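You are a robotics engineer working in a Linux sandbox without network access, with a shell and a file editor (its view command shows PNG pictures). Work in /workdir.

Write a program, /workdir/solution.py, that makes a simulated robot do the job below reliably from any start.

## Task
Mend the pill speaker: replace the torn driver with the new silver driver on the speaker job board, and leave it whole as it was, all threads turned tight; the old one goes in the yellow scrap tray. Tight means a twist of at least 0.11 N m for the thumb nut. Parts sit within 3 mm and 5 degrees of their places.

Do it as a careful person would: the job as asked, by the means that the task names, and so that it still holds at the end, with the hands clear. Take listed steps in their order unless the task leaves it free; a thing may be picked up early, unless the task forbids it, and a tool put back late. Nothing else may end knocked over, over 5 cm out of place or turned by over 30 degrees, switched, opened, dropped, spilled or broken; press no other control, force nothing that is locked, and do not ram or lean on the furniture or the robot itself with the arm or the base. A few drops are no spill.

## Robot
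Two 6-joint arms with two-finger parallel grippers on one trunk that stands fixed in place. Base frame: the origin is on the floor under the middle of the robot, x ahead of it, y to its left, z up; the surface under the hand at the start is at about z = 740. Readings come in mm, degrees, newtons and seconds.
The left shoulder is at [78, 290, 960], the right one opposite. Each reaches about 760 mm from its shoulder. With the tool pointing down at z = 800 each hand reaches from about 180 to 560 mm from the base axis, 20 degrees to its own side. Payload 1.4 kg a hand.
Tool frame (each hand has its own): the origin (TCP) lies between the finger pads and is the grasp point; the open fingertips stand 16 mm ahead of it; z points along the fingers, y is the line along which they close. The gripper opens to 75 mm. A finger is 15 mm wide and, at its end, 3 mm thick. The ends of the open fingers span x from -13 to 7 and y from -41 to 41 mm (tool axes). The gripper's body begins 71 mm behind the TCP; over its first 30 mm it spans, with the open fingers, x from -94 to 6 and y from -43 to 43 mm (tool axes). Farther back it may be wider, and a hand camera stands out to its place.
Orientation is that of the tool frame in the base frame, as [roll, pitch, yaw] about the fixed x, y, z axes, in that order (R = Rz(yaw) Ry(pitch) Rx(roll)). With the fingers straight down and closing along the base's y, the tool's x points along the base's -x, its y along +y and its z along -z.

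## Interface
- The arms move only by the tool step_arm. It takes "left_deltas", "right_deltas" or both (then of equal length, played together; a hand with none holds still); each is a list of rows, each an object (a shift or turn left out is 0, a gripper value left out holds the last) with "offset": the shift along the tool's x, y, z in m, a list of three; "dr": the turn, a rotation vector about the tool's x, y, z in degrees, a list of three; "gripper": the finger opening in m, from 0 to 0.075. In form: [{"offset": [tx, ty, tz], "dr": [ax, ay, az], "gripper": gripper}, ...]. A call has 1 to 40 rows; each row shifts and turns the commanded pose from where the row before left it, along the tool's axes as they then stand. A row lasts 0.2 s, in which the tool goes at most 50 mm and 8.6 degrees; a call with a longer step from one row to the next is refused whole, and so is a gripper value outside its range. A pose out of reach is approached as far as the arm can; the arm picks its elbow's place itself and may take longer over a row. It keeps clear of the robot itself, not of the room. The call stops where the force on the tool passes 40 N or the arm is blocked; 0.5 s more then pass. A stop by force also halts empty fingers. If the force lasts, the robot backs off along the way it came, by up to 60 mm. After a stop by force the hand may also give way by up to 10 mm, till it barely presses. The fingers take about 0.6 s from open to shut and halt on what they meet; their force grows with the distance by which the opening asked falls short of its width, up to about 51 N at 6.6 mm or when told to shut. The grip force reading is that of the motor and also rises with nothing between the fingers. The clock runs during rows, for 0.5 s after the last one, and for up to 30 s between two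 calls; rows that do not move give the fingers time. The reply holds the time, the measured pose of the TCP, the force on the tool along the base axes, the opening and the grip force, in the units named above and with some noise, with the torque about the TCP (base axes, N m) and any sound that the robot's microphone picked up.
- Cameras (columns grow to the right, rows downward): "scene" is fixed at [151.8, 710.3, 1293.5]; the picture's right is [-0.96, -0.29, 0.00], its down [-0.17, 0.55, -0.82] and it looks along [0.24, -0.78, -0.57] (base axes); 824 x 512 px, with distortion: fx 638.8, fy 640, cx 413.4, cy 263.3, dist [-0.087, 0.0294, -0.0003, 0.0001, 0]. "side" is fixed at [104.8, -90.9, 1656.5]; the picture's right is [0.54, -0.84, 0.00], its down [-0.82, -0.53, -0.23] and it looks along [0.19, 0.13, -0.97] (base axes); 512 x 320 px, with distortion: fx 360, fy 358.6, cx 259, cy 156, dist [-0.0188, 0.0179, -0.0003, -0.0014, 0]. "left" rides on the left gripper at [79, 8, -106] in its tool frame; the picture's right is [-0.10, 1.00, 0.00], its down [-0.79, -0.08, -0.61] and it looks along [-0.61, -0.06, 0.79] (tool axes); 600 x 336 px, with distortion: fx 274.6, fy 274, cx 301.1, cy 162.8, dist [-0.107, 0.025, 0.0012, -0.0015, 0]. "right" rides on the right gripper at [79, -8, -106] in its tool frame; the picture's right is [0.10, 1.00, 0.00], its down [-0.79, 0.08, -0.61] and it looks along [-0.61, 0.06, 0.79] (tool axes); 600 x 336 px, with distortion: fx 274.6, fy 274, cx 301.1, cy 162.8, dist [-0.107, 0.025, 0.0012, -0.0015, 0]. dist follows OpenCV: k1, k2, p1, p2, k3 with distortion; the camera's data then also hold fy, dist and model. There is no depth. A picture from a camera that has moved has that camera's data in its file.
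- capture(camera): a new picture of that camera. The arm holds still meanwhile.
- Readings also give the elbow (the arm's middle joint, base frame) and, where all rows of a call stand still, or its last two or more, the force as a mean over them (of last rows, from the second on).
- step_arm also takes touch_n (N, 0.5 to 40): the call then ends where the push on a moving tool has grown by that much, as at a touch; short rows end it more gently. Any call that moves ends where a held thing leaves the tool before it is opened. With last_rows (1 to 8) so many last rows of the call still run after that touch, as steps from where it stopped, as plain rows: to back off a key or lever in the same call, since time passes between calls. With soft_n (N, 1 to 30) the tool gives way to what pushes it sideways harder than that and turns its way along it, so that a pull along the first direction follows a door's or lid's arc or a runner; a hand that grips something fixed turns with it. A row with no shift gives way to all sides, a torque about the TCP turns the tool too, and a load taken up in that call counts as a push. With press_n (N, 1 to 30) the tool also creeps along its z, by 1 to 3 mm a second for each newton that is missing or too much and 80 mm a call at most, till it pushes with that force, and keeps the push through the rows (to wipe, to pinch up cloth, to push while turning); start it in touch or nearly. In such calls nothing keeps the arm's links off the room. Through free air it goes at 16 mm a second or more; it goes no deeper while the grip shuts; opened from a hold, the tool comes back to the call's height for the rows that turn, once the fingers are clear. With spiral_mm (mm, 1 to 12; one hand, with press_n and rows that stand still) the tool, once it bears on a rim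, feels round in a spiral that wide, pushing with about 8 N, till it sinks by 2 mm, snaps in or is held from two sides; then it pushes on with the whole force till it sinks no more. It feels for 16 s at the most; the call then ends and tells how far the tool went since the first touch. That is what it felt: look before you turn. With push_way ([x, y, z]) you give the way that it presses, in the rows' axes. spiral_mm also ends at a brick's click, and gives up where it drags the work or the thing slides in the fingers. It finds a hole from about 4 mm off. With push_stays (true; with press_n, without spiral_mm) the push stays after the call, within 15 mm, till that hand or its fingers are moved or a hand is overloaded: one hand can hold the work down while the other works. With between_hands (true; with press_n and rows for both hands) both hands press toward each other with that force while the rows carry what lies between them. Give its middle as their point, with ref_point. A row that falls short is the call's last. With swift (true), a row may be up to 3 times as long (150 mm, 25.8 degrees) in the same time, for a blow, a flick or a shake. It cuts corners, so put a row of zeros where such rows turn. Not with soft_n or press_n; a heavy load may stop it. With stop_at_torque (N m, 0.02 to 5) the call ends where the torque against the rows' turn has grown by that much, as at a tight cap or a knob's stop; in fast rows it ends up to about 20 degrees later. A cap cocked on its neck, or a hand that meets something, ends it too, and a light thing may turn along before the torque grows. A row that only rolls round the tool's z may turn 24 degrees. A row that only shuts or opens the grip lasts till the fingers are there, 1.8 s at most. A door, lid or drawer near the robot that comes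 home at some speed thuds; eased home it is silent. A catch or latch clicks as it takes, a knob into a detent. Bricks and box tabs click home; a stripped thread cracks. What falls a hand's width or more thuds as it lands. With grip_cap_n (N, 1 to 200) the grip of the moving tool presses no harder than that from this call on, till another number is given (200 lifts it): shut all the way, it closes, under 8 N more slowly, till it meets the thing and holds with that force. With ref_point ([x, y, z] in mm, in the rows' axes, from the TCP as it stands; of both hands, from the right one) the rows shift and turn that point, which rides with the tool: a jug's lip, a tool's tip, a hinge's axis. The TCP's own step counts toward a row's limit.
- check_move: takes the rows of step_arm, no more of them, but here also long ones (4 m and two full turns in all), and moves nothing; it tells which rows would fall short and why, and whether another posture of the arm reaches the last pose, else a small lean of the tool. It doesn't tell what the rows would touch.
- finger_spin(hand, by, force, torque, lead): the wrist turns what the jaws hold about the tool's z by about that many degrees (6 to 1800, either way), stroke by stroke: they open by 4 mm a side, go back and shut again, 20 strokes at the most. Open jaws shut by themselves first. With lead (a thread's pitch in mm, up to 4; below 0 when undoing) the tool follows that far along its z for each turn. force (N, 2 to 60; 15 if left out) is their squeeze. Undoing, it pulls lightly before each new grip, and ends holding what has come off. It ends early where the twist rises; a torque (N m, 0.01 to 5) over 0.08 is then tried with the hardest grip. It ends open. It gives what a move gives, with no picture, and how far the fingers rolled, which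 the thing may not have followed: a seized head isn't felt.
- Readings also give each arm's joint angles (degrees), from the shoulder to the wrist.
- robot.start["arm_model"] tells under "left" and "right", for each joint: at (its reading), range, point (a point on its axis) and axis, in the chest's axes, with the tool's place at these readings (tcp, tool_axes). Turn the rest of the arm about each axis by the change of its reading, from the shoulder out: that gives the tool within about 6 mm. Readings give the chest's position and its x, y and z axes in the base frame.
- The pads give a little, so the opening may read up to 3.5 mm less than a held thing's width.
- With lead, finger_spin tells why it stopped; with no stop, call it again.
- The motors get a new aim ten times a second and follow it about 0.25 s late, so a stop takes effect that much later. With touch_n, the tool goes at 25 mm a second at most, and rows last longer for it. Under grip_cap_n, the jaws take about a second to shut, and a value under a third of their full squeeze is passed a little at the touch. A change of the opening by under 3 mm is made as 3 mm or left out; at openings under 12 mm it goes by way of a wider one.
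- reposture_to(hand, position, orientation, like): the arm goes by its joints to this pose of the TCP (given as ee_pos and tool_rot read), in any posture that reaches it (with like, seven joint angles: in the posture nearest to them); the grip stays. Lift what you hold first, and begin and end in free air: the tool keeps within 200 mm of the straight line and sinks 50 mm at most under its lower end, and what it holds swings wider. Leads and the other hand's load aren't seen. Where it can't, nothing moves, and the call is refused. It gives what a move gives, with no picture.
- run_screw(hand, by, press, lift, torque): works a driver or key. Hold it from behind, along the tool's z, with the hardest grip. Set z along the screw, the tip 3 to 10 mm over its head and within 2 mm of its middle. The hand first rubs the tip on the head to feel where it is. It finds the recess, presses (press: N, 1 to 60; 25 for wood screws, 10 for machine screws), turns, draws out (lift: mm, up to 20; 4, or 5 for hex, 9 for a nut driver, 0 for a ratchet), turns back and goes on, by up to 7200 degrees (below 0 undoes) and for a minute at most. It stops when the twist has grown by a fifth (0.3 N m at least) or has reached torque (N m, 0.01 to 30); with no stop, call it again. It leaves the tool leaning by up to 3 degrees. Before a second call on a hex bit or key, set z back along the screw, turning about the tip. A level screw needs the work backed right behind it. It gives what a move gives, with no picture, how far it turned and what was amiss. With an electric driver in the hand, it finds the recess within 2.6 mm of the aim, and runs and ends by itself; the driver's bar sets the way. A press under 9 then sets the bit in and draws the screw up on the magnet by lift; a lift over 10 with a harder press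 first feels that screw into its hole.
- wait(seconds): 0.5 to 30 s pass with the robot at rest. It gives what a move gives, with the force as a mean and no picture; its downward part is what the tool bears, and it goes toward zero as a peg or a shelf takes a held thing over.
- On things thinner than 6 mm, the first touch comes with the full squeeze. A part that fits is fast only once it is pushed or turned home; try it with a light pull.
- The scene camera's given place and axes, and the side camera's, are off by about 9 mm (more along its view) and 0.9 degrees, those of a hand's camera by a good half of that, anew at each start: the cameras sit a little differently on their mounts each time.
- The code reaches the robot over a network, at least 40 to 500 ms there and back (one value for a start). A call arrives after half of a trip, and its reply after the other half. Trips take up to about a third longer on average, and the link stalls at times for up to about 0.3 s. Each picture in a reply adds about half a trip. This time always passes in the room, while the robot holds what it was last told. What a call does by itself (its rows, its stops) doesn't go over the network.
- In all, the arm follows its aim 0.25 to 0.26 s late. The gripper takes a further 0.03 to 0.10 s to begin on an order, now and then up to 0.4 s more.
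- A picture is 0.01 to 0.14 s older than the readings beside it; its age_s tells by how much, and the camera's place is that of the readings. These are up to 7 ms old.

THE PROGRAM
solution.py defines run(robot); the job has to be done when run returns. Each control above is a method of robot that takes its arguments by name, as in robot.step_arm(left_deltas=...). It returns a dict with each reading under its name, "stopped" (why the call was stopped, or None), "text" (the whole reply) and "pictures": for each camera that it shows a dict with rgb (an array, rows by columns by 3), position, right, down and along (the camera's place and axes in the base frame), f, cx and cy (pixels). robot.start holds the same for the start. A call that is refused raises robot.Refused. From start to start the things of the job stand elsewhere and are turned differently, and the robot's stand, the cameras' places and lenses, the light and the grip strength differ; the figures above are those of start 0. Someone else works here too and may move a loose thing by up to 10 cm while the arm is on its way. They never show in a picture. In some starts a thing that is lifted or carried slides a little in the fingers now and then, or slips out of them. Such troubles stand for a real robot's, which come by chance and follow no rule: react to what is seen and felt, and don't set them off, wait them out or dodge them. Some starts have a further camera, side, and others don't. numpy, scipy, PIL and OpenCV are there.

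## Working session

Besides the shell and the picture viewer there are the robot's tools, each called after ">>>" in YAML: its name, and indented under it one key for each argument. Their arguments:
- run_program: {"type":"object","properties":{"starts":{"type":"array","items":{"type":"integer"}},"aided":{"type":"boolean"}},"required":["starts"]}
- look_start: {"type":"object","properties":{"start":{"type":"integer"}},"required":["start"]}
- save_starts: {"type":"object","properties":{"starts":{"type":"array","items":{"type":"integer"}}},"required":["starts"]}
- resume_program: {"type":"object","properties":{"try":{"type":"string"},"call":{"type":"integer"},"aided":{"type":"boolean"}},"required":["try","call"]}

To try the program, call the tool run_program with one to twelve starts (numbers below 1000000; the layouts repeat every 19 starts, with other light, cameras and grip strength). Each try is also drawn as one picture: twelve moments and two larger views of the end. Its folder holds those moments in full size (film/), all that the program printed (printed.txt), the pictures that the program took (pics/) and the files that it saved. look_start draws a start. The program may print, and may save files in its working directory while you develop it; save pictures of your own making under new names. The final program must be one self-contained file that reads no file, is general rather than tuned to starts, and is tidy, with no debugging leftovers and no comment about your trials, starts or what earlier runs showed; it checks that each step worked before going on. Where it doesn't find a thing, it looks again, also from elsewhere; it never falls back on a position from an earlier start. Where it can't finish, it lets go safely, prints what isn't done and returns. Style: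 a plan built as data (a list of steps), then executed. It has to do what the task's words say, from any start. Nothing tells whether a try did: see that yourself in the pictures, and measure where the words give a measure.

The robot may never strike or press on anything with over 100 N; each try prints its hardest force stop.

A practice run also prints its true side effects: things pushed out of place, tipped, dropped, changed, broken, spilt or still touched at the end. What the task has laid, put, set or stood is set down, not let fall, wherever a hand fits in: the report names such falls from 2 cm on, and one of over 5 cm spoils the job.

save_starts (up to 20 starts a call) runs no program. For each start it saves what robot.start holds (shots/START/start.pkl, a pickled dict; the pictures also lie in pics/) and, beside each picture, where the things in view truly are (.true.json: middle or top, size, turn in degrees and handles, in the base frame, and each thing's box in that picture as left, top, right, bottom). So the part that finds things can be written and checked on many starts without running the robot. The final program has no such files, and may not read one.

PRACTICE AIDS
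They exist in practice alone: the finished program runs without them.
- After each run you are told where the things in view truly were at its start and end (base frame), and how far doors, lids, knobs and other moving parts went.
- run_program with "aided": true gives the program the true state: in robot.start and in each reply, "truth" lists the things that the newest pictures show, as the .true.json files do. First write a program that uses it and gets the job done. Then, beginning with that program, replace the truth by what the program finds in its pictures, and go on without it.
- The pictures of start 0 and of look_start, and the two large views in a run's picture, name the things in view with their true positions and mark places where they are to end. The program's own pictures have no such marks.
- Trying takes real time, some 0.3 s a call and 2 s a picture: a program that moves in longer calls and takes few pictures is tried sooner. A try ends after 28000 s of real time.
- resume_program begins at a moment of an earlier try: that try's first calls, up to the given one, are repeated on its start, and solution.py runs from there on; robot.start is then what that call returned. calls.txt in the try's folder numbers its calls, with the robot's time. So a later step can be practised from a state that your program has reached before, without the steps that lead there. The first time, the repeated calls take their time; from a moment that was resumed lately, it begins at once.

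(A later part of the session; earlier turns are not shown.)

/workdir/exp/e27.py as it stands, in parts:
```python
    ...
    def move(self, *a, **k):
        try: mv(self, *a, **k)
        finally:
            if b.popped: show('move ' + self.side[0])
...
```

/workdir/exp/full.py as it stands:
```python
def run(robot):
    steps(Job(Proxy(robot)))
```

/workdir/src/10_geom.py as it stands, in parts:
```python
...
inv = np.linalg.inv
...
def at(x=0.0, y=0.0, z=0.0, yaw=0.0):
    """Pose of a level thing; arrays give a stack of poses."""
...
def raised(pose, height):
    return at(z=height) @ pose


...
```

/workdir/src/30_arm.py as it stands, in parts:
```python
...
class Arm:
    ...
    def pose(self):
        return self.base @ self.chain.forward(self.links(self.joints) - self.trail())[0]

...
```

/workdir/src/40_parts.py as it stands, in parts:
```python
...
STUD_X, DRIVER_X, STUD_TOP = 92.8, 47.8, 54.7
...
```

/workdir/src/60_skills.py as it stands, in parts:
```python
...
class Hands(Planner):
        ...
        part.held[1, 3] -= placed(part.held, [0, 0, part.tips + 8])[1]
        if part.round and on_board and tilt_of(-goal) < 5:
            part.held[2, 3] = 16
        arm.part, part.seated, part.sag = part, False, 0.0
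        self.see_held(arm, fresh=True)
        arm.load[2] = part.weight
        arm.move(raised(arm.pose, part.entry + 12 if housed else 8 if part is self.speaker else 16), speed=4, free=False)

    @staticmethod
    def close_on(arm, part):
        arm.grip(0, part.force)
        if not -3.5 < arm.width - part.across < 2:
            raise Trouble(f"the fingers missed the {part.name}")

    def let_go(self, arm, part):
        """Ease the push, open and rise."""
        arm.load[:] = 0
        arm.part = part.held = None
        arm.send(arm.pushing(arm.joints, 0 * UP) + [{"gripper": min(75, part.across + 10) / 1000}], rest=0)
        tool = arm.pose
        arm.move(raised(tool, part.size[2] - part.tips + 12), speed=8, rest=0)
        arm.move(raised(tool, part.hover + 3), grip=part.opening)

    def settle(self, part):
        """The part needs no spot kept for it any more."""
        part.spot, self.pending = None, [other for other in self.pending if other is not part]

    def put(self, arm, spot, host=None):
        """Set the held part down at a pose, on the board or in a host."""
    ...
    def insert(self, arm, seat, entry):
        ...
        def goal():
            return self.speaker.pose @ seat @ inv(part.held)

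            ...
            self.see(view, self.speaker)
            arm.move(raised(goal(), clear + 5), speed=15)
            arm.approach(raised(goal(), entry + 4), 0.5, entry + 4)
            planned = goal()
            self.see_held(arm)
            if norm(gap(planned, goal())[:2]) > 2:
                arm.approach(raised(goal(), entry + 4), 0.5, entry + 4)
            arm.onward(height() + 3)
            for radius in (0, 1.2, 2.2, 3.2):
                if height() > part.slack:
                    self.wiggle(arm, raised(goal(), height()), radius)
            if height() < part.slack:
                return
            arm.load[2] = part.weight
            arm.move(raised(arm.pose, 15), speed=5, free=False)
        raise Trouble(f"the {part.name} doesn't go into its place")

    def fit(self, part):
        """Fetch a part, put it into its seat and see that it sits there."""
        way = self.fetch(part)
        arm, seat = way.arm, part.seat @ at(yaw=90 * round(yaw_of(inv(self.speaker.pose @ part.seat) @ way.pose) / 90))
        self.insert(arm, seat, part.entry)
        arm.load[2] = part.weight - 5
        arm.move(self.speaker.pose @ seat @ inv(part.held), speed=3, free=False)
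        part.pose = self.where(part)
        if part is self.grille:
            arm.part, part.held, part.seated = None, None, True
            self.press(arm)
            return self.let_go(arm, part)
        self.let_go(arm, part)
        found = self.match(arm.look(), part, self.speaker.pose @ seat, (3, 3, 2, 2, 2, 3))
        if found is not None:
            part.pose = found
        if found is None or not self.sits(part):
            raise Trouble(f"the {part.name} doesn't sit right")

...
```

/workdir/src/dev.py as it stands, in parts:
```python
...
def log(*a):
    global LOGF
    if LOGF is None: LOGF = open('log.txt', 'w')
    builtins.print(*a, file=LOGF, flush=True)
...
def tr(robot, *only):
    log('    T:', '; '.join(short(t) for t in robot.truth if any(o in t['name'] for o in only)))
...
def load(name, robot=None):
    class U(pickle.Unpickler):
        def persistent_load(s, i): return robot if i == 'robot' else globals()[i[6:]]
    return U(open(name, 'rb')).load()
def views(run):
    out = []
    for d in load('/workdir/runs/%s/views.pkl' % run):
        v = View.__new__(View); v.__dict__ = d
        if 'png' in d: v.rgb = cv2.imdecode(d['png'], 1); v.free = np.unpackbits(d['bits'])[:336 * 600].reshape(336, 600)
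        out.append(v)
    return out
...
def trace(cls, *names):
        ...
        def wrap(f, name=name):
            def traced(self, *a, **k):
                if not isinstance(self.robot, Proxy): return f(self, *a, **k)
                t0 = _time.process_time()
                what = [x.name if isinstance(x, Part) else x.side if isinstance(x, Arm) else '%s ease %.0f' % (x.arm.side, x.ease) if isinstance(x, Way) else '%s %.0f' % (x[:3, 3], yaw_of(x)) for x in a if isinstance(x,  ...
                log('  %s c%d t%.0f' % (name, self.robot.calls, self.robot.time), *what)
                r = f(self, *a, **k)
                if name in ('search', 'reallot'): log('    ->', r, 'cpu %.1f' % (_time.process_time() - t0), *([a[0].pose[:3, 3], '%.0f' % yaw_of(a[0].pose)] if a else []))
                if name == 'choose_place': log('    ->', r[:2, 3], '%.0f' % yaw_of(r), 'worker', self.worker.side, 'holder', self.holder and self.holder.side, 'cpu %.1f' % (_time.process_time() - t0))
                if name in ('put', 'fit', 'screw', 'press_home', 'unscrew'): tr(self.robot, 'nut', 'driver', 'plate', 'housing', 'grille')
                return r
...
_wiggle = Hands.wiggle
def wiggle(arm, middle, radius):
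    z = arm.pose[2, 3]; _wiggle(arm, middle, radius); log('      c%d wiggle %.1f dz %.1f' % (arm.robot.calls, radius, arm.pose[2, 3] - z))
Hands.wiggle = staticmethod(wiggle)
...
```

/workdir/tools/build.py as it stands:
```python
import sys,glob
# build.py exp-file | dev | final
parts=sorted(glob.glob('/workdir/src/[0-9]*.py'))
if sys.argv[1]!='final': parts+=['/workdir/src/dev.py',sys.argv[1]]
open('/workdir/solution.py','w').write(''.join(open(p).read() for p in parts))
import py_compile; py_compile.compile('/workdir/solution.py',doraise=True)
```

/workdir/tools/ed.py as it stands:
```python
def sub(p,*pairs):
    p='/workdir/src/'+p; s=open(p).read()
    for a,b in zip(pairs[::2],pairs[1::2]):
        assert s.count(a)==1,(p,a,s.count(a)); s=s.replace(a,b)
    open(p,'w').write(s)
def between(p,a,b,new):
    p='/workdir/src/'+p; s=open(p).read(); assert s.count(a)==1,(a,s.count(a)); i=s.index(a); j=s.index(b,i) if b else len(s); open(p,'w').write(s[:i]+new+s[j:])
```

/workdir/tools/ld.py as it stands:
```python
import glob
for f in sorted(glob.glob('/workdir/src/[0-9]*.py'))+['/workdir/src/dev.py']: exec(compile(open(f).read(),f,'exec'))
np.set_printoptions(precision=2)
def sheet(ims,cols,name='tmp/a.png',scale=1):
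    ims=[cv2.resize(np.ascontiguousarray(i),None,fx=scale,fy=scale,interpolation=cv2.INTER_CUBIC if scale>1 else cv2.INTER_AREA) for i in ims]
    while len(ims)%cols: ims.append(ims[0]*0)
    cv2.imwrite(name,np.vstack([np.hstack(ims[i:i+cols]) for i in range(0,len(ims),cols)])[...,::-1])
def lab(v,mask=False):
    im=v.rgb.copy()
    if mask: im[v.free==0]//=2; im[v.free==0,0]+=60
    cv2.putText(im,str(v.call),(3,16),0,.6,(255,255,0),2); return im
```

```bash
cd /workdir && for d in runs/054*; do echo $d; grep -E "^(inserted|r [0-9])|wiggle" $d/log.txt | cut -c1-150 | head -45; done | head -120
```

```text
runs/054_start9
      c403 wiggle 0.0 dz -7.5
      c404 wiggle 1.2 dz -5.1
inserted hand [ 0.6 -2.1  2.8] gasket [-1.  1. 14.] 1 housing [334.0, 130.0, 776.0] [array([ 2., 48.]), array([  0., -47.])]
      c406 wiggle 0.0 dz -0.4
r 0.0 hand [ 0.1 -1.7  2.3] gasket [-1.  1. 14.] 1 housing [334.0, 130.0, 776.0] [array([ 2., 48.]), array([  0., -47.])]
      c408 wiggle 0.8 dz 0.0
r 0.8 hand [ 0.1 -1.5  2.2] gasket [ 0.  1. 13.] 1 housing [334.0, 130.0, 776.0] [array([ 2., 48.]), array([  0., -47.])]
      c410 wiggle 1.4 dz -0.5
r 1.4 hand [ 0.9 -1.7  1.7] gasket [ 0.  1. 13.] 1 housing [334.0, 130.0, 776.0] [array([ 2., 49.]), array([  0., -47.])]
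      c412 wiggle 2.0 dz -0.2
r 2.0 hand [ 0.2 -0.7  1.6] gasket [ 0.  1. 13.] 1 housing [334.0, 130.0, 776.0] [array([ 1., 49.]), array([  1., -47.])]
      c422 wiggle 0.0 dz -6.2
      c423 wiggle 1.2 dz -3.9
      c424 wiggle 2.2 dz -5.9
inserted hand [ 1.  -1.   1.6] gasket [ 0.  0. 14.] 1 housing [334.0, 131.0, 776.0] [array([ 1., 48.]), array([  0., -48.])]
      c426 wiggle 0.0 dz -2.3
r 0.0 hand [ 1.6 -1.8 -0.6] gasket [ 0.  0. 12.] 0 housing [334.0, 131.0, 776.0] [array([ 1., 48.]), array([  0., -48.])]
      c428 wiggle 0.8 dz -0.1
r 0.8 hand [ 1.4 -1.4 -1. ] gasket [ 0.  0. 12.] 0 housing [334.0, 131.0, 776.0] [array([ 1., 48.]), array([  0., -48.])]
      c430 wiggle 1.4 dz 0.2
r 1.4 hand [ 0.8 -1.1 -0.9] gasket [ 0.  0. 11.] 0 housing [334.0, 131.0, 776.0] [array([ 1., 48.]), array([  1., -48.])]
      c432 wiggle 2.0 dz -0.1
r 2.0 hand [ 1.1 -1.2 -1.1] gasket [ 0.  0. 12.] 0 housing [334.0, 131.0, 776.0] [array([ 1., 48.]), array([  1., -48.])]
      c446 wiggle 0.0 dz 0.9
      c447 wiggle 1.2 dz -4.9
      c448 wiggle 2.2 dz -4.8
      c449 wiggle 3.2 dz -4.4
      c462 wiggle 0.0 dz 1.0
      c463 wiggle 1.2 dz 0.6
      c464 wiggle 2.2 dz -5.3
      c465 wiggle 3.2 dz -5.9
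      c478 wiggle 0.0 dz 1.3
      c479 wiggle 1.2 dz -1.4
      c480 wiggle 2.2 dz -4.3
      c481 wiggle 3.2 dz -5.4
      c493 wiggle 0.0 dz 0.8
      c494 wiggle 1.2 dz 0.1
      c495 wiggle 2.2 dz -3.2
      c496 wiggle 3.2 dz -4.7
inserted hand [ 0.5 -1.3  3.1] gasket [ 0.  0. 14.] 2 housing [333.0, 132.0, 776.0] [array([-1., 48.]), array([  2., -48.])]
      c498 wiggle 0.0 dz 0.2
r 0.0 hand [-0.1 -1.   3.1] gasket [ 0.  0. 14.] 1 housing [333.0, 132.0, 776.0] [array([-1., 48.]), array([  2., -48.])]
      c500 wiggle 0.8 dz -2.2
r 0.8 hand [ 0.2 -1.6  0.9] gasket [ 0.  1. 12.] 0 housing [333.0, 132.0, 776.0] [array([-1., 48.]), array([  2., -48.])]
      c502 wiggle 1.4 dz -0.1
```

```bash
cd /workdir && cat > tmp/e.py <<'EOF'
exec(open('tools/ed.py').read())
sub('60_skills.py',
'''    @staticmethod
    def wiggle(arm, middle, radius):
        """Push the held part down lightly while it circles; the ends of a long one also swing to and fro."""
        angles = np.linspace(0, 4 * np.pi if arm.part.long else 2 * np.pi, 1 if not radius else 25 if arm.part.long else 13)
        swings = np.degrees(radius / STUD_X) * np.sin(1.5 * angles) * arm.part.long
        arm.load[2] = arm.part.weight - 3
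        arm.move(*at(radius * np.cos(angles), radius * np.sin(angles)) @ middle @ at(yaw=swings), speed=3, free=False)
''',
'''    @staticmethod
    def wiggle(arm, goal, radius):
        """Push the held part down lightly while it circles over a goal; returns whether it sank.

        The ends of a long part also swing to and fro."""
        angles = np.linspace(0, 4 * np.pi if arm.part.long else 2 * np.pi, 1 if not radius else 25 if arm.part.long else 13)
        swings = np.degrees(radius / STUD_X) * np.sin(1.5 * angles) * arm.part.long
        height = arm.pose[2, 3]
        circle = at(radius * np.cos(angles), radius * np.sin(angles), height - goal[2, 3]) @ goal @ at(yaw=swings)
        arm.load[2] = arm.part.weight - 3
        arm.move(*circle, speed=3, free=False)
        return arm.pose[2, 3] < height - 1.5
''',
'''            for radius in (0, 1.2, 2.2, 3.2):
                if height() > part.slack:
                    self.wiggle(arm, raised(goal(), height()), radius)
            if height() < part.slack:
                return
''',
'''            while height() > part.slack and any(self.wiggle(arm, goal(), radius) for radius in (0, 1.2, 2.2, 3.2)):
                pass
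            if height() < part.slack:
                return
''',
'''        arm.load[2] = part.weight - 5
        arm.move(self.speaker.pose @ seat @ inv(part.held), speed=3, free=False)
''',
'''        goal = self.speaker.pose @ seat @ inv(part.held)
        if part.long and part is not self.grille:   # its holes have to come over the drivers' rims
            for radius in (0, 0.8, 1.4, 2, 1.2):
                self.wiggle(arm, goal, radius)
        arm.load[2] = part.weight - 5
        arm.move(goal, speed=3, free=False)
''')
sub('dev.py', '''    z = arm.pose[2, 3]; _wiggle(arm, middle, radius); log('      c%d wiggle %.1f dz %.1f' % (arm.robot.calls, radius, arm.pose[2, 3] - z))''',
'''    z = arm.pose[2, 3]; r = _wiggle(arm, middle, radius); log('      c%d wiggle %.1f dz %.1f h %.1f' % (arm.robot.calls, radius, arm.pose[2, 3] - z, arm.pose[2, 3] - middle[2, 3])); return r''',
'''tr(self.robot, 'nut', 'driver', 'plate', 'housing', 'grille')''', '''tr(self.robot, 'nut', 'driver', 'plate', 'housing', 'grille')''')
EOF
python tmp/e.py && sed -n 1,60p src/10_geom.py && python tools/build.py exp/full.py && grep -n "tr(self" src/dev.py | head -3; grep "T:" runs/045_start8/log.txt | tail -1
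```

```text
from collections import namedtuple
from itertools import combinations, permutations

import cv2
import numpy as np
from scipy import ndimage as ndi
from scipy.optimize import least_squares
from scipy.spatial import cKDTree
from scipy.spatial.transform import Rotation

inv = np.linalg.inv
norm = np.linalg.norm


class Trouble(Exception):
    """A step could not be done."""


class Blocked(Trouble):
    """An arm didn't get where it was sent."""


# ---------------------------------------------------------------- poses (4 x 4, mm, degrees)

def pose_of(position, rotation):
    pose = np.eye(4)
    pose[:3, :3], pose[:3, 3] = rotation, position
    return pose


def at(x=0.0, y=0.0, z=0.0, yaw=0.0):
    """Pose of a level thing; arrays give a stack of poses."""
    x, y, z, yaw = np.broadcast_arrays(x, y, z, np.radians(yaw))
    pose = np.zeros(x.shape + (4, 4))
    pose[..., 0, 0] = pose[..., 1, 1] = np.cos(yaw)
    pose[..., 1, 0], pose[..., 0, 1] = np.sin(yaw), -np.sin(yaw)
    pose[..., 2, 2] = pose[..., 3, 3] = 1
    pose[..., :3, 3] = np.stack([x, y, z], -1)
    return pose


def hand_at(x=0.0, y=0.0, z=0.0, heading=0.0, lean=0.0):
    """Tool pointing down, its camera looking toward heading, its fingers leaning that way."""
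    tilt = Rotation.from_euler("y", 180 - lean, degrees=True).as_matrix()
    return at(x, y, z, heading) @ pose_of(0, tilt)


def yaw_of(pose):
    return np.degrees(np.arctan2(pose[..., 1, 0], pose[..., 0, 0]))


def heading_of(tool):
    return np.degrees(np.arctan2(-tool[..., 0, 1], tool[..., 1, 1]))


def tilt_of(pose):
    return np.degrees(np.arccos(np.clip(pose[2, 2], -1, 1)))


def levelled(pose, z):
78:        MOVES.append(dict(arm=self.side, call=self.robot.calls, t=self.robot.time, q0=q0, q=self.joints, aim=self.aim, way=getattr(self, 'way', None), n=len(rows), rest=rest, o=o, F=r[self.side + '_contact_force'], M=r[self.side + '_moment'], w=self.width, f=r[self.side + '_finger_force'], stop=r.get('stopped'), pose=self.pose, friction=self.friction, droop=self.droop,
105:                if name in ('put', 'fit', 'screw', 'press_home', 'unscrew'): tr(self.robot, 'nut', 'driver', 'plate', 'housing', 'grille')
    T: housing [420.0, 32.0, 776.0] -79.0 0; silv [412.0, 80.0, 775.0] -167.0 2; silv [430.0, -15.0, 775.0] -79.0 0; gasket [421.0, 32.0, 788.0] -79.0 1; plate [421.0, 33.0, 797.0] -79.0 1; nut [403.0, 124.0, 801.0] -39.0 0; nut [438.0, -59.0, 799.0] -146.0 0; grille [420.0, 32.0, 790.0] -79.0 0; torn [253.0, -122.0, 766.0] 144.0 0
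```

```bash
cd /workdir && cat tools/cr.py; grep -n "TROUBLE\|  ! \|search\|->" runs/042_start3/log.txt | tail -20 | cut -c1-220; grep -n "TROUBLE\|  ! " runs/045_start9/log.txt | tail -20 | cut -c1-220
```

```text
# cr.py run x y z half cols calls(lo-hi)
exec(open('tools/ld.py').read())
import sys
run=sys.argv[1]; p=np.array(list(map(float,sys.argv[2:5]))); half=int(sys.argv[5]); lo,hi=map(int,sys.argv[7].split('-'))
ims=[]
for v in views(run):
    if lo<=v.call<=hi and v.shows(v.pixels(p)):
        im=crop(cv2.resize(v.rgb,None,fx=3,fy=3,interpolation=cv2.INTER_CUBIC),v,p,half); im=np.ascontiguousarray(im)
        cv2.putText(im,'%d %s'%(v.call,v.arm[0]),(3,16),0,.6,(255,255,0),2); ims.append(im)
sheet(ims[:12],int(sys.argv[6]))
169:  search c352 t748 new driver
170:    -> True cpu 0.6 [460.6 427.2 749.6] 76
174:   TROUBLE the fingers missed the torn driver  @ scrap:1870/fetch:1549/pick:1482/close_on:1496
178:  search c386 t806 speaker
179:    -> True cpu 0.5 [452.2 195.6 748.5] 89
180:  search c389 t814 grille
182:    -> True cpu 0.2 [406.3 -20.9 750.7] 44
183:  search c392 t820 first nut
184:    -> True cpu 0.1 [426.5 359.6 748.8] -31
185:  search c395 t826 second nut
186:    -> True cpu 0.1 [539.9 140.7 748.8] -1
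187:  search c397 t830 plate
188:    -> True cpu 2.0 [347.7 347.7 748.3] 89
189:  search c399 t832 gasket
190:    -> True cpu 2.1 [570.  311.8 748.4] 89
191:  search c401 t837 torn driver
192:    -> True cpu 5.3 [373.1  23.6 749.2] 99
193:  search c422 t889 new driver
194:    -> True cpu 0.5 [460.4 428.2 749.5] 76
198:   TROUBLE the torn driver isn't where it was  @ scrap:1870/fetch:1549/pick:1470/see:1202
56:   ! 147 check_move None ['every row is in reach']
57:   ! 149 step_arm None ['heard: pop']
147:   ! 302 step_arm stopped in row 6 (left hand): the held thing left the tool; the commanded pose is now the measured one ['stopped in row 6 (left hand): the held thing left the tool; the commanded pose is now the mea
148:   TROUBLE the left arm stopped in row 6 (left hand): the held thing left the tool  @ scrap:1882/put:1524/travel:929/cross:948/move:678/send:2060/send:659
241:   ! 478 step_arm stopped in row 16 (left hand): the torque grew by the amount asked; the commanded pose is now the measured one ['stopped in row 16 (left hand): the torque grew by the amount asked; the commanded pos
267:   ! 533 step_arm stopped in row 36 (left hand): the torque grew by the amount asked; the commanded pose is now the measured one ['stopped in row 36 (left hand): the torque grew by the amount asked; the commanded pos
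282:   ! 564 step_arm None ['heard: snap']
```

```bash
cd /workdir && python tools/cr.py 042_start3 385 15 765 45 4 313-386 && grep "torn" runs/042_start3/log.txt | grep "T:" | tail -2 | cut -c1-400; python - <<'EOF'
import os; os.chdir('/workdir')
exec(open('tools/ld.py').read())
for v in views('042_start3'):
    if v.call>310:
        t=[t for t in v.truth if 'torn' in t['name']]
        if t: print(v.call, t[0]); 
        if v.call>340: break
EOF
```

```text
    T: housing [453.0, 193.0, 776.0] -90.0 0; silv [461.0, 424.0, 762.0] -14.0 0; silv [454.0, 145.0, 775.0] -90.0 0; gasket [569.0, 310.0, 751.0] -91.0 0; plate [348.0, 344.0, 755.0] -91.0 0; nut [426.0, 356.0, 754.0] 27.0 0; nut [541.0, 138.0, 754.0] 47.0 0; grille [407.0, -23.0, 768.0] -135.0 0; torn [454.0, 241.0, 775.0] -90.0 0
    T: housing [454.0, 193.0, 776.0] -90.0 0; silv [461.0, 424.0, 762.0] -14.0 0; silv [454.0, 145.0, 775.0] -90.0 0; gasket [569.0, 310.0, 751.0] -91.0 0; plate [348.0, 344.0, 755.0] -91.0 0; nut [541.0, 138.0, 754.0] 47.0 0; grille [407.0, -23.0, 768.0] -135.0 0; torn [343.0, 54.0, 762.0] -91.0 0
311 {'name': 'torn driver', 'centre': [343.0, 54.0, 762.0], 'size': [46.0, 46.0, 25.0], 'yaw': -91.0, 'tilt': 0, 'foot_top_z': [749.0, 774.0]}
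319 {'name': 'torn driver', 'centre': [386.0, 27.0, 766.0], 'size': [46.0, 46.0, 25.0], 'yaw': -87.0, 'tilt': 26, 'foot_top_z': [740.0, 791.0]}
322 {'name': 'torn driver', 'centre': [386.0, 27.0, 766.0], 'size': [46.0, 46.0, 25.0], 'yaw': -87.0, 'tilt': 26, 'foot_top_z': [740.0, 791.0]}
325 {'name': 'torn driver', 'centre': [386.0, 27.0, 766.0], 'size': [46.0, 46.0, 25.0], 'yaw': -87.0, 'tilt': 26, 'foot_top_z': [740.0, 791.0]}
327 {'name': 'torn driver', 'centre': [386.0, 27.0, 766.0], 'size': [46.0, 46.0, 25.0], 'yaw': -87.0, 'tilt': 26, 'foot_top_z': [740.0, 791.0]}
329 {'name': 'torn driver', 'centre': [386.0, 27.0, 766.0], 'size': [46.0, 46.0, 25.0], 'yaw': -87.0, 'tilt': 26, 'foot_top_z': [740.0, 791.0]}
331 {'name': 'torn driver', 'centre': [386.0, 27.0, 766.0], 'size': [46.0, 46.0, 25.0], 'yaw': -87.0, 'tilt': 26, 'foot_top_z': [740.0, 791.0]}
333 {'name': 'torn driver', 'centre': [386.0, 27.0, 766.0], 'size': [46.0, 46.0, 25.0], 'yaw': -87.0, 'tilt': 26, 'foot_top_z': [740.0, 791.0]}
335 {'name': 'torn driver', 'centre': [386.0, 27.0, 766.0], 'size': [46.0, 46.0, 25.0], 'yaw': -87.0, 'tilt': 26, 'foot_top_z': [740.0, 791.0]}
337 {'name': 'torn driver', 'centre': [386.0, 27.0, 766.0], 'size': [46.0, 46.0, 25.0], 'yaw': -87.0, 'tilt': 26, 'foot_top_z': [740.0, 791.0]}
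339 {'name': 'torn driver', 'centre': [386.0, 27.0, 766.0], 'size': [46.0, 46.0, 25.0], 'yaw': -87.0, 'tilt': 26, 'foot_top_z': [740.0, 791.0]}
341 {'name': 'torn driver', 'centre': [386.0, 27.0, 766.0], 'size': [46.0, 46.0, 25.0], 'yaw': -87.0, 'tilt': 26, 'foot_top_z': [740.0, 791.0]}
```

View /workdir/tmp/a.png

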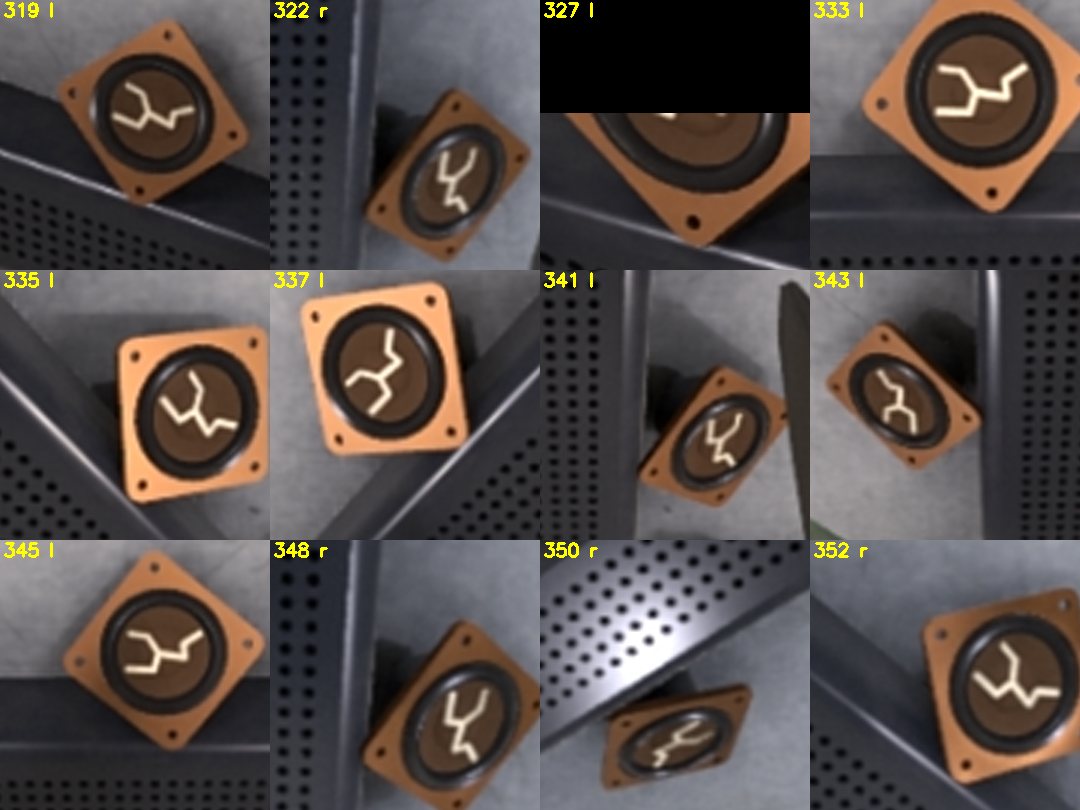

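>>> run_program:
  starts: [1,10,13,14,15,16,17,18]
  aided: true

```text
start 1: the program ran to its end; ended at 1320 s after 571 calls; force stops 0; side effects: none; picture: runs/055_start1/film.png
truly, at the start (base frame, mm): pill speaker housing middle [526.0, 89.0, 776.0], turned -63.0 degrees; silver driver middle [494.0, 327.0, 762.0], turned -148.0 degrees; pill speaker grille middle [526.0, 89.0, 790.0], turned -63.0 degrees; yellow scrap tray top [521.0, -138.0, 753.0], turned 90.0 degrees; parts rest middle [368.0, 98.0, 756.0], turned -90.0 degrees; solder reel middle [331.0, -290.0, 754.0], turned -85.0 degrees; speaker job board middle [463.0, 98.0, 744.0], turned -90.0 degrees; scrap tray middle [521.0, -138.0, 759.0], turned -90.0 degrees; solder reel middle [331.0, -376.0, 754.0], turned -94.0 degrees; flux tin middle [331.0, -460.0, 755.0], turned -90.0 degrees; wooden caddy middle [571.0, -380.0, 762.0], turned -90.0 degrees
truly, at the end (base frame, mm): pill speaker housing middle [525.0, 87.0, 776.0], turned -63.0 degrees; silver driver middle [504.0, 129.0, 775.0], turned -153.0 degrees; pill speaker grille middle [525.0, 87.0, 790.0], turned -63.0 degrees; torn driver middle [519.0, -136.0, 766.0], turned -91.0 degrees; yellow scrap tray top [522.0, -138.0, 753.0], turned 90.0 degrees; solder reel middle [331.0, -290.0, 754.0], turned -85.0 degrees; solder reel middle [331.0, -376.0, 754.0], turned -94.0 degrees; flux tin middle [331.0, -460.0, 755.0], turned -90.0 degrees; parts rest middle [368.0, 98.0, 756.0], turned -90.0 degrees; speaker job board middle [463.0, 97.0, 744.0], turned -90.0 degrees; scrap tray middle [522.0, -138.0, 759.0], turned -90.0 degrees; wooden caddy middle [571.0, -380.0, 762.0], turned -90.0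 degrees
DONE call 571 t 1320.2

start 10: the program ran to its end; ended at 1742 s after 682 calls; force stops 0; side effects: none; picture: runs/055_start10/film.png
truly, at the start (base frame, mm): pill speaker housing middle [415.0, 349.0, 776.0], turned -94.0 degrees; silver driver middle [577.0, 414.0, 762.0], turned -157.0 degrees; pill speaker grille middle [415.0, 349.0, 790.0], turned -94.0 degrees; yellow scrap tray top [558.0, 112.0, 753.0], turned -45.0 degrees; parts rest middle [369.0, 158.0, 756.0], turned -89.0 degrees; speaker job board middle [464.0, 160.0, 744.0], turned -89.0 degrees; scrap tray middle [558.0, 112.0, 759.0], turned 135.0 degrees; solder reel middle [331.0, -240.0, 754.0], turned -85.0 degrees; solder reel middle [331.0, -326.0, 754.0], turned -94.0 degrees
truly, at the end (base frame, mm): pill speaker housing middle [413.0, 349.0, 776.0], turned -93.0 degrees; silver driver middle [417.0, 397.0, 775.0], turned -4.0 degrees; pill speaker grille middle [413.0, 349.0, 790.0], turned -94.0 degrees; torn driver middle [555.0, 114.0, 766.0], turned 45.0 degrees; yellow scrap tray top [558.0, 112.0, 753.0], turned -45.0 degrees; solder reel middle [331.0, -326.0, 754.0], turned -94.0 degrees; flux tin middle [331.0, -410.0, 755.0], turned -90.0 degrees; solder reel middle [331.0, -240.0, 754.0], turned -85.0 degrees; parts rest middle [369.0, 158.0, 756.0], turned -89.0 degrees; speaker job board middle [464.0, 159.0, 744.0], turned -89.0 degrees; wooden caddy middle [571.0, -330.0, 762.0], turned -90.0 degrees; scrap tray middle [558.0, 112.0, 759.0], turned 135.0 degrees
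    trouble: the housing comes up with the grille
    trouble: the left arm can't reach [463. -35. 805.]
DONE call 682 t 1741.8

start 13: the program ran to its end; ended at 562 s after 260 calls; force stops 0; side effects: pill case is still touched; pill grille is still touched; picture: runs/055_start13/film.png
truly, at the start (base frame, mm): pill speaker housing middle [408.0, 75.0, 776.0], turned -95.0 degrees; silver driver middle [417.0, 285.0, 762.0], turned 111.0 degrees; pill speaker grille middle [408.0, 75.0, 790.0], turned -95.0 degrees; yellow scrap tray top [287.0, -31.0, 753.0], turned -94.0 degrees; scrap tray middle [287.0, -31.0, 759.0], turned 86.0 degrees; speaker job board middle [309.0, 88.0, 744.0], turned -91.0 degrees; parts rest middle [214.0, 90.0, 756.0], turned -91.0 degrees; solder reel middle [181.0, -290.0, 754.0], turned -85.0 degrees; speaker leaflet middle [628.0, 60.0, 873.0], turned -90.0 degrees; solder reel middle [181.0, -376.0, 754.0], turned -94.0 degrees; wooden caddy middle [421.0, -380.0, 762.0], turned -90.0 degrees; flux tin middle [181.0, -460.0, 755.0], turned -90.0 degrees
truly, at the end (base frame, mm): pill speaker housing middle [401.0, 74.0, 776.0], turned -106.0 degrees; silver driver middle [417.0, 285.0, 762.0], turned 111.0 degrees; pill speaker grille middle [401.0, 74.0, 790.0], turned -106.0 degrees; yellow scrap tray top [287.0, -31.0, 753.0], turned -94.0 degrees; speaker job board middle [309.0, 88.0, 744.0], turned -91.0 degrees; scrap tray middle [287.0, -31.0, 759.0], turned 86.0 degrees; parts rest middle [214.0, 90.0, 756.0], turned -91.0 degrees; speaker leaflet middle [628.0, 60.0, 873.0], turned -90.0 degrees; blue cloth middle [597.0, 434.0, 762.0], its own corners [[616.0, 372.0, 741.0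], [536.0, 342.0, 758.0], [568.0, 497.0, 741.0], [738.0, 389.0, 760.0]], 19% lying open; solder reel middle [181.0, -290.0, 754.0], turned -85.0 degrees; wooden caddy middle [421.0, -380.0, 762.0], turned -90.0 degrees
    trouble: the arms stopped in row 2 (left hand): the arm was blocked (arm near the other arm)
    trouble: the arms stopped in row 2 (left hand): the arm was blocked (arm near the other arm)
    trouble: the arms stopped in row 2 (left hand): the arm was blocked (arm near the other arm)
FAILED at 4 pull the grille off call 260

start 14: the program ran to its end; ended at 872 s after 425 calls; force stops 0; side effects: none; picture: runs/055_start14/film.png
truly, at the start (base frame, mm): pill speaker housing middle [473.0, 199.0, 776.0], turned -93.0 degrees; silver driver middle [344.0, 269.0, 762.0], turned 108.0 degrees; pill speaker grille middle [473.0, 199.0, 790.0], turned -93.0 degrees; yellow scrap tray top [364.0, -78.0, 753.0], turned -40.0 degrees; parts rest middle [250.0, 56.0, 756.0], turned -90.0 degrees; scrap tray middle [364.0, -78.0, 759.0], turned 140.0 degrees; speaker job board middle [345.0, 57.0, 744.0], turned -90.0 degrees; solder reel middle [231.0, -340.0, 754.0], turned -85.0 degrees; speaker leaflet middle [649.0, -20.0, 873.0], turned -85.0 degrees
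truly, at the end (base frame, mm): pill speaker housing middle [430.0, 251.0, 776.0], turned -87.0 degrees; silver driver middle [428.0, 298.0, 775.0], turned -86.0 degrees; silver driver middle [433.0, 203.0, 775.0], turned -87.0 degrees; driver gasket middle [209.0, 225.0, 751.0], turned -89.0 degrees; clamp plate middle [279.0, -123.0, 755.0], turned -45.0 degrees; thumb nut middle [326.0, 341.0, 754.0], turned 47.0 degrees; thumb nut middle [472.0, 68.0, 754.0], turned -4.0 degrees; pill speaker grille middle [385.0, 55.0, 768.0], turned -59.0 degrees; torn driver middle [361.0, -80.0, 766.0], turned 50.0 degrees; yellow scrap tray top [364.0, -78.0, 753.0], turned -40.0 degrees; scrap tray middle [364.0, -78.0, 759.0], turned 140.0 degrees; parts rest middle [250.0, 56.0, 756.0], turned -90.0 degrees; speaker job board middle [345.0, 57.0, 744.0], turned -90.0 degrees; solder reel middle [231.0, -340.0, 754.0], turned -85.0 degrees; speaker leaflet middle [649.0, -20.0, 873.0], turned -85.0 degrees; blue cloth middle [647.0, 384.0, 762.0], its own corners [[666.0, 322.0, 741.0], [586.0, 291.0, 758.0], [618.0, 447.0, 741.0], [788.0, 339.0, 760.0]], 19% lying open
    trouble: the fingers missed the gasket
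    trouble: no hand can bring the gasket to its place
    trouble: no hand can bring the gasket to its place
FAILED at 12 put the gasket back call 425

start 15: the program ran to its end; ended at 1429 s after 603 calls; force stops 0; side effects: none; picture: runs/055_start15/film.png
truly, at the start (base frame, mm): pill speaker housing middle [489.0, 148.0, 776.0], turned -72.0 degrees; silver driver middle [382.0, 339.0, 762.0], turned -101.0 degrees; pill speaker grille middle [489.0, 148.0, 790.0], turned -72.0 degrees; yellow scrap tray top [453.0, -131.0, 753.0], turned 88.0 degrees; parts rest middle [305.0, 109.0, 756.0], turned -92.0 degrees; scrap tray middle [453.0, -131.0, 759.0], turned -92.0 degrees; speaker job board middle [400.0, 106.0, 744.0], turned -92.0 degrees; solder reel middle [281.0, -290.0, 754.0], turned -85.0 degrees; solder reel middle [281.0, -376.0, 754.0], turned -94.0 degrees
truly, at the end (base frame, mm): pill speaker housing middle [487.0, 148.0, 776.0], turned -72.0 degrees; silver driver middle [472.0, 193.0, 775.0], turned 108.0 degrees; pill speaker grille middle [487.0, 148.0, 790.0], turned -72.0 degrees; torn driver middle [454.0, -126.0, 766.0], turned -91.0 degrees; yellow scrap tray top [453.0, -131.0, 753.0], turned 88.0 degrees; solder reel middle [281.0, -290.0, 754.0], turned -85.0 degrees; solder reel middle [281.0, -376.0, 754.0], turned -94.0 degrees; flux tin middle [281.0, -460.0, 755.0], turned -90.0 degrees; parts rest middle [305.0, 109.0, 756.0], turned -92.0 degrees; speaker job board middle [400.0, 106.0, 744.0], turned -92.0 degrees; scrap tray middle [453.0, -131.0, 759.0], turned -92.0 degrees; wooden caddy middle [521.0, -380.0, 762.0], turned -90.0 degrees
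DONE call 603 t 1429.2

start 16: the program ran to its end; ended at 476 s after 252 calls; force stops 0; side effects: pill case is still touched; pill grille is still touched; picture: runs/055_start16/film.png
truly, at the start (base frame, mm): pill speaker housing middle [273.0, 263.0, 776.0], turned -83.0 degrees; silver driver middle [367.0, 139.0, 762.0], turned -5.0 degrees; pill speaker grille middle [273.0, 263.0, 790.0], turned -83.0 degrees; yellow scrap tray top [412.0, -80.0, 753.0], turned 53.0 degrees; parts rest middle [246.0, 87.0, 756.0], turned -89.0 degrees; speaker job board middle [341.0, 88.0, 744.0], turned -89.0 degrees; scrap tray middle [412.0, -80.0, 759.0], turned -127.0 degrees; solder reel middle [231.0, -290.0, 754.0], turned -85.0 degrees; speaker leaflet middle [653.0, 75.0, 873.0], turned -90.0 degrees
truly, at the end (base frame, mm): pill speaker housing middle [288.0, 246.0, 777.0], turned -89.0 degrees; silver driver middle [367.0, 139.0, 762.0], turned -5.0 degrees; pill speaker grille middle [288.0, 246.0, 790.0], turned -89.0 degrees; yellow scrap tray top [412.0, -80.0, 753.0], turned 53.0 degrees; parts rest middle [246.0, 87.0, 756.0], turned -89.0 degrees; speaker job board middle [341.0, 88.0, 744.0], turned -89.0 degrees; scrap tray middle [412.0, -80.0, 759.0], turned -127.0 degrees; speaker leaflet middle [653.0, 75.0, 873.0], turned -90.0 degrees; blue cloth middle [647.0, 434.0, 762.0], its own corners [[666.0, 372.0, 741.0], [586.0, 341.0, 758.0], [618.0, 497.0, 741.0], [788.0, 389.0, 760.0]], 19% lying open
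    trouble: the arms stopped in row 2 (left hand): the arm was blocked (arm near the other arm)
    trouble: the arms stopped in row 2 (left hand): the arm was blocked (arm near the other arm)
    trouble: the grille doesn't come off
FAILED at 4 pull the grille off call 252

start 17: the program ran to its end; ended at 1658 s after 696 calls; force stops 0; side effects: none; picture: runs/055_start17/film.png
truly, at the start (base frame, mm): pill speaker housing middle [469.0, -20.0, 776.0], turned -104.0 degrees; silver driver middle [468.0, 267.0, 762.0], turned -127.0 degrees; pill speaker grille middle [469.0, -20.0, 790.0], turned -104.0 degrees; yellow scrap tray top [470.0, -230.0, 753.0], turned 91.0 degrees; parts rest middle [312.0, 3.0, 756.0], turned -89.0 degrees; scrap tray middle [470.0, -230.0, 759.0], turned -89.0 degrees; speaker job board middle [407.0, 4.0, 744.0], turned -89.0 degrees; solder reel middle [281.0, -390.0, 754.0], turned -85.0 degrees; solder reel middle [281.0, -476.0, 754.0], turned -94.0 degrees; speaker leaflet middle [708.0, -43.0, 873.0], turned -86.0 degrees
truly, at the end (base frame, mm): pill speaker housing middle [465.0, -17.0, 776.0], turned -104.0 degrees; silver driver middle [477.0, 30.0, 775.0], turned 166.0 degrees; pill speaker grille middle [465.0, -17.0, 790.0], turned -104.0 degrees; torn driver middle [469.0, -226.0, 766.0], turned -90.0 degrees; yellow scrap tray top [470.0, -231.0, 753.0], turned 91.0 degrees; solder reel middle [281.0, -390.0, 754.0], turned -85.0 degrees; solder reel middle [281.0, -476.0, 754.0], turned -94.0 degrees; scrap tray middle [470.0, -231.0, 759.0], turned -89.0 degrees; flux tin middle [281.0, -560.0, 755.0], turned -90.0 degrees; wooden caddy middle [521.0, -480.0, 762.0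], turned -90.0 degrees; parts rest middle [312.0, 3.0, 756.0], turned -89.0 degrees; speaker job board middle [407.0, 4.0, 744.0], turned -89.0 degrees
    trouble: the housing comes up with the grille
    trouble: the fingers meet something beside the speaker
DONE call 696 t 1658.4

start 18: the program ran to its end; ended at 1679 s after 694 calls; force stops 0; side effects: none; picture: runs/055_start18/film.png
truly, at the start (base frame, mm): pill speaker housing middle [422.0, 134.0, 776.0], turned -74.0 degrees; silver driver middle [435.0, 400.0, 762.0], turned 168.0 degrees; pill speaker grille middle [422.0, 134.0, 790.0], turned -74.0 degrees; yellow scrap tray top [378.0, -88.0, 753.0], turned 90.0 degrees; speaker job board middle [318.0, 147.0, 744.0], turned -90.0 degrees; scrap tray middle [378.0, -88.0, 759.0], turned -90.0 degrees; parts rest middle [223.0, 147.0, 756.0], turned -90.0 degrees; solder reel middle [181.0, -240.0, 754.0], turned -85.0 degrees; speaker leaflet middle [623.0, 139.0, 873.0], turned -90.0 degrees; solder reel middle [181.0, -326.0, 754.0], turned -94.0 degrees; wooden caddy middle [421.0, -330.0, 762.0], turned -90.0 degrees; blue cloth middle [597.0, 484.0, 762.0], its own corners [[616.0, 422.0, 741.0], [535.0, 392.0, 758.0], [568.0, 547.0, 741.0], [738.0, 439.0, 760.0]], 19% lying open
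truly, at the end (base frame, mm): pill speaker housing middle [420.0, 132.0, 776.0], turned -74.0 degrees; silver driver middle [407.0, 178.0, 775.0], turned 15.0 degrees; pill speaker grille middle [420.0, 132.0, 790.0], turned -74.0 degrees; torn driver middle [375.0, -88.0, 766.0], turned -149.0 degrees; yellow scrap tray top [379.0, -88.0, 753.0], turned 90.0 degrees; solder reel middle [181.0, -326.0, 754.0], turned -94.0 degrees; solder reel middle [181.0, -240.0, 754.0], turned -85.0 degrees; flux tin middle [181.0, -410.0, 755.0], turned -90.0 degrees; wooden caddy middle [421.0, -330.0, 762.0], turned -90.0 degrees; parts rest middle [223.0, 147.0, 756.0], turned -90.0 degrees; speaker job board middle [318.0, 147.0, 744.0], turned -90.0 degrees; scrap tray middle [379.0, -88.0, 759.0], turned -90.0 degrees; speaker leaflet middle [623.0, 139.0, 873.0], turned -90.0 degrees; blue cloth middle [597.0, 484.0, 762.0], its own corners [[616.0, 422.0, 741.0], [535.0, 392.0, 758.0], [568.0, 547.0, 741.0], [738.0, 439.0, 760.0]], 19% lying open
    trouble: the housing comes up with the grille
    trouble: the new driver isn't where it was
DONE call 694 t 1678.4
```

```bash
cd /workdir && for s in 13 16 10 17 18; do echo "--- $s"; awk '/==== s03/,/==== s05|==== end/' runs/055_start$s/log.txt | grep -v "^      c" | cut -c1-230 | head -32; done
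```

```text
--- 13
==== s03 call 58 t 105 cpu 4
# bring the speaker within reach of both arms
  choose_place c58 t105
    -> [400.4  70.7] 73 worker left holder left cpu 38.5
  pick c58 t105 speaker left ease 20
  put c65 t149 left [400.4  70.7 749. ] 73
    T: housing [402.0, 73.0, 776.0] -106.0 0; silv [417.0, 285.0, 762.0] 111.0 0; grille [402.0, 73.0, 790.0] -106.0 0
  learn_arms c73 t161
  survey c113 t263
  reallot c134 t297
    -> 7.9846922834953205 cpu 2.8
==== s04 call 134 t 297 cpu 58
# pull the grille off
  reallot c134 t297
    -> 7.9846922834953205 cpu 2.8
  pull_grille c134 t297
   ! 139 check_move None ['every row is in reach']
   ! 140 check_move None ['every row is in reach']
   ! 154 step_arm None ['right hand out of reach, approached as far as the arm can: row 3 (row 3: the arm would meet the other arm; short by 5.0 mm and 1.0 degrees)']
   ! 155 step_arm stopped in row 2 (left hand): the arm was blocked (arm near the other arm); the commanded pose is now the measured one ['stopped in row 2 (left hand): the arm was blocked (arm near the other arm); the commanded p
   TROUBLE the arms stopped in row 2 (left hand): the arm was blocked (arm near the other arm)  @ take_out:1901/pull_grille:1715/draw_apart:1687/push_both:971
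  regroup c155 t351
  search c161 t361 speaker
    -> True cpu 0.2 [400.   73.4 748.4] 74
  search c164 t370 new driver
    -> True cpu 0.5 [416.9 286.6 749.5] 20
  survey c166 t373
  reallot c187 t406
    -> 7.9846922834953205 cpu 2.9
  pull_grille c187 t406
   ! 192 check_move None ['every row is in reach']
   ! 193 check_move None ['every row is in reach']
--- 16
==== s03 call 54 t 90 cpu 4
# bring the speaker within reach of both arms
  choose_place c54 t90
    -> [298.5 245.5] 90 worker left holder left cpu 21.3
  pick c54 t90 speaker left ease 12
  put c61 t124 left [298.5 245.5 749. ] 90
    T: housing [290.0, 247.0, 776.0] -90.0 0; silv [367.0, 139.0, 762.0] -5.0 0; grille [290.0, 247.0, 790.0] -90.0 0
  learn_arms c69 t135
  survey c97 t200
  reallot c118 t230
    -> 16.926816215406006 cpu 2.7
==== s04 call 118 t 230 cpu 34
# pull the grille off
  reallot c118 t230
    -> 16.926816215406006 cpu 2.7
  pull_grille c118 t230
   ! 123 check_move None ['every row is in reach']
   ! 124 check_move None ['right hand would fall short: row 19 (row 19: the arm would meet the other arm; short by 6.0 mm and 1.0 degrees; another posture of the arm reaches the last pose)']
   ! 125 check_move None ['every row is in reach']
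   ! 139 step_arm None ['right hand out of reach, approached as far as the arm can: row 1 (row 1: the arm would meet the other arm; short by 6.0 mm and 1.0 degrees)']
   ! 140 step_arm stopped in row 2 (left hand): the arm was blocked (arm near the other arm); the commanded pose is now the measured one ['stopped in row 2 (left hand): the arm was blocked (arm near the other arm); the commanded p
   TROUBLE the arms stopped in row 2 (left hand): the arm was blocked (arm near the other arm)  @ take_out:1901/pull_grille:1715/draw_apart:1687/push_both:971
  regroup c140 t277
  search c146 t286 speaker
    -> True cpu 0.2 [290.6 248.3 748.9] 91
  search c149 t297 new driver
    -> True cpu 0.5 [367.8 138.1 749.8] 84
  survey c151 t299
  reallot c172 t328
    -> 16.56691400079913 cpu 2.5
  pull_grille c172 t328
   ! 177 check_move None ['every row is in reach']
--- 10
==== s03 call 58 t 119 cpu 4
# bring the speaker within reach of both arms
  choose_place c58 t119
    -> [371.2   5.2] 61 worker left holder right cpu 22.0
  pick c58 t119 speaker left ease 20
  put c65 t160 left [371.2   5.2 749. ] 61
    T: housing [373.0, 10.0, 776.0] -119.0 0; silv [577.0, 414.0, 762.0] -157.0 0; grille [373.0, 10.0, 790.0] -119.0 0
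  learn_arms c73 t177
  survey c113 t288
  reallot c134 t327
    -> 17.804252137138988 cpu 4.8
==== s04 call 134 t 327 cpu 40
# pull the grille off
  reallot c134 t327
    -> 17.804252137138988 cpu 4.6
  pull_grille c134 t327
   ! 139 check_move None ['every row is in reach']
   ! 140 check_move None ['every row is in reach']
   ! 155 step_arm None ['heard: pop']
   ! 156 step_arm None ['heard: snap']
   TROUBLE the housing comes up with the grille  @ _run_code:88/<module>:75/take_out:1901/pull_grille:1725
  regroup c162 t409
  search c166 t415 speaker
    -> True cpu 0.3 [369.2  17.6 749.4] 61
  search c170 t424 new driver
    -> True cpu 0.5 [577.6 413.7 749.9] 23
  survey c172 t429
  reallot c193 t467
    -> 19.950852804303842 cpu 2.4
  pull_grille c193 t467
   ! 198 check_move None ['every row is in reach']
   ! 199 check_move None ['every row is in reach']
--- 17
==== s03 call 59 t 109 cpu 4
# bring the speaker within reach of both arms
  choose_place c59 t109
    -> [400.5 137.5] 105 worker left holder right cpu 27.4
  pick c59 t109 speaker right ease 13
  put c67 t153 right [400.5 137.5 749. ] 105
    T: housing [399.0, 137.0, 776.0] -75.0 0; silv [468.0, 267.0, 762.0] -127.0 0; grille [399.0, 137.0, 790.0] -75.0 0
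  learn_arms c75 t166
  survey c115 t260
  reallot c137 t297
    -> 13.389438541112796 cpu 4.8
==== s04 call 137 t 297 cpu 46
# pull the grille off
  reallot c137 t297
    -> 13.389438541112796 cpu 4.8
  pull_grille c137 t297
   ! 144 check_move None ['every row is in reach']
   ! 145 check_move None ['every row is in reach']
   ! 158 step_arm None ['heard: pop']
   ! 159 step_arm None ['heard: snap']
   TROUBLE the housing comes up with the grille  @ _run_code:88/<module>:75/take_out:1901/pull_grille:1725
  regroup c165 t373
  search c169 t378 speaker
    -> True cpu 0.3 [381.7 139.5 749.2] 106
  search c173 t388 new driver
    -> True cpu 0.6 [467.3 268.  749.6] 53
  survey c175 t391
  reallot c196 t424
    -> 13.372627669060037 cpu 5.1
  pull_grille c196 t424
   ! 201 check_move None ['every row is in reach']
   ! 202 check_move None ['every row is in reach']
--- 18
==== s03 call 58 t 108 cpu 4
# bring the speaker within reach of both arms
  choose_place c58 t108
    -> [433.5 164.5] 90 worker left holder right cpu 52.9
  pick c58 t108 speaker left ease 20
  put c65 t152 left [433.5 164.5 749. ] 90
    T: housing [430.0, 165.0, 776.0] -90.0 0; silv [435.0, 400.0, 762.0] 168.0 0; grille [430.0, 165.0, 790.0] -90.0 0
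  learn_arms c73 t165
  survey c111 t254
  reallot c132 t290
    -> 13.138183350020691 cpu 3.7
==== s04 call 132 t 290 cpu 69
# pull the grille off
  reallot c132 t290
    -> 8.563949195462783 cpu 3.8
  pull_grille c132 t290
   ! 137 check_move None ['every row is in reach']
   ! 138 check_move None ['every row is in reach']
   ! 150 step_arm None ['heard: pop']
   ! 151 step_arm None ['heard: snap']
   TROUBLE the housing comes up with the grille  @ _run_code:88/<module>:75/take_out:1901/pull_grille:1725
  regroup c157 t358
  search c161 t364 speaker
    -> True cpu 0.3 [423.4 170.5 748.9] 91
  search c165 t373 new driver
    -> True cpu 0.5 [433.5 400.4 749.5] -12
  survey c167 t377
  reallot c188 t411
    -> 8.563949195462783 cpu 3.7
  pull_grille c188 t411
   ! 193 check_move None ['every row is in reach']
   ! 194 check_move None ['every row is in reach']
```

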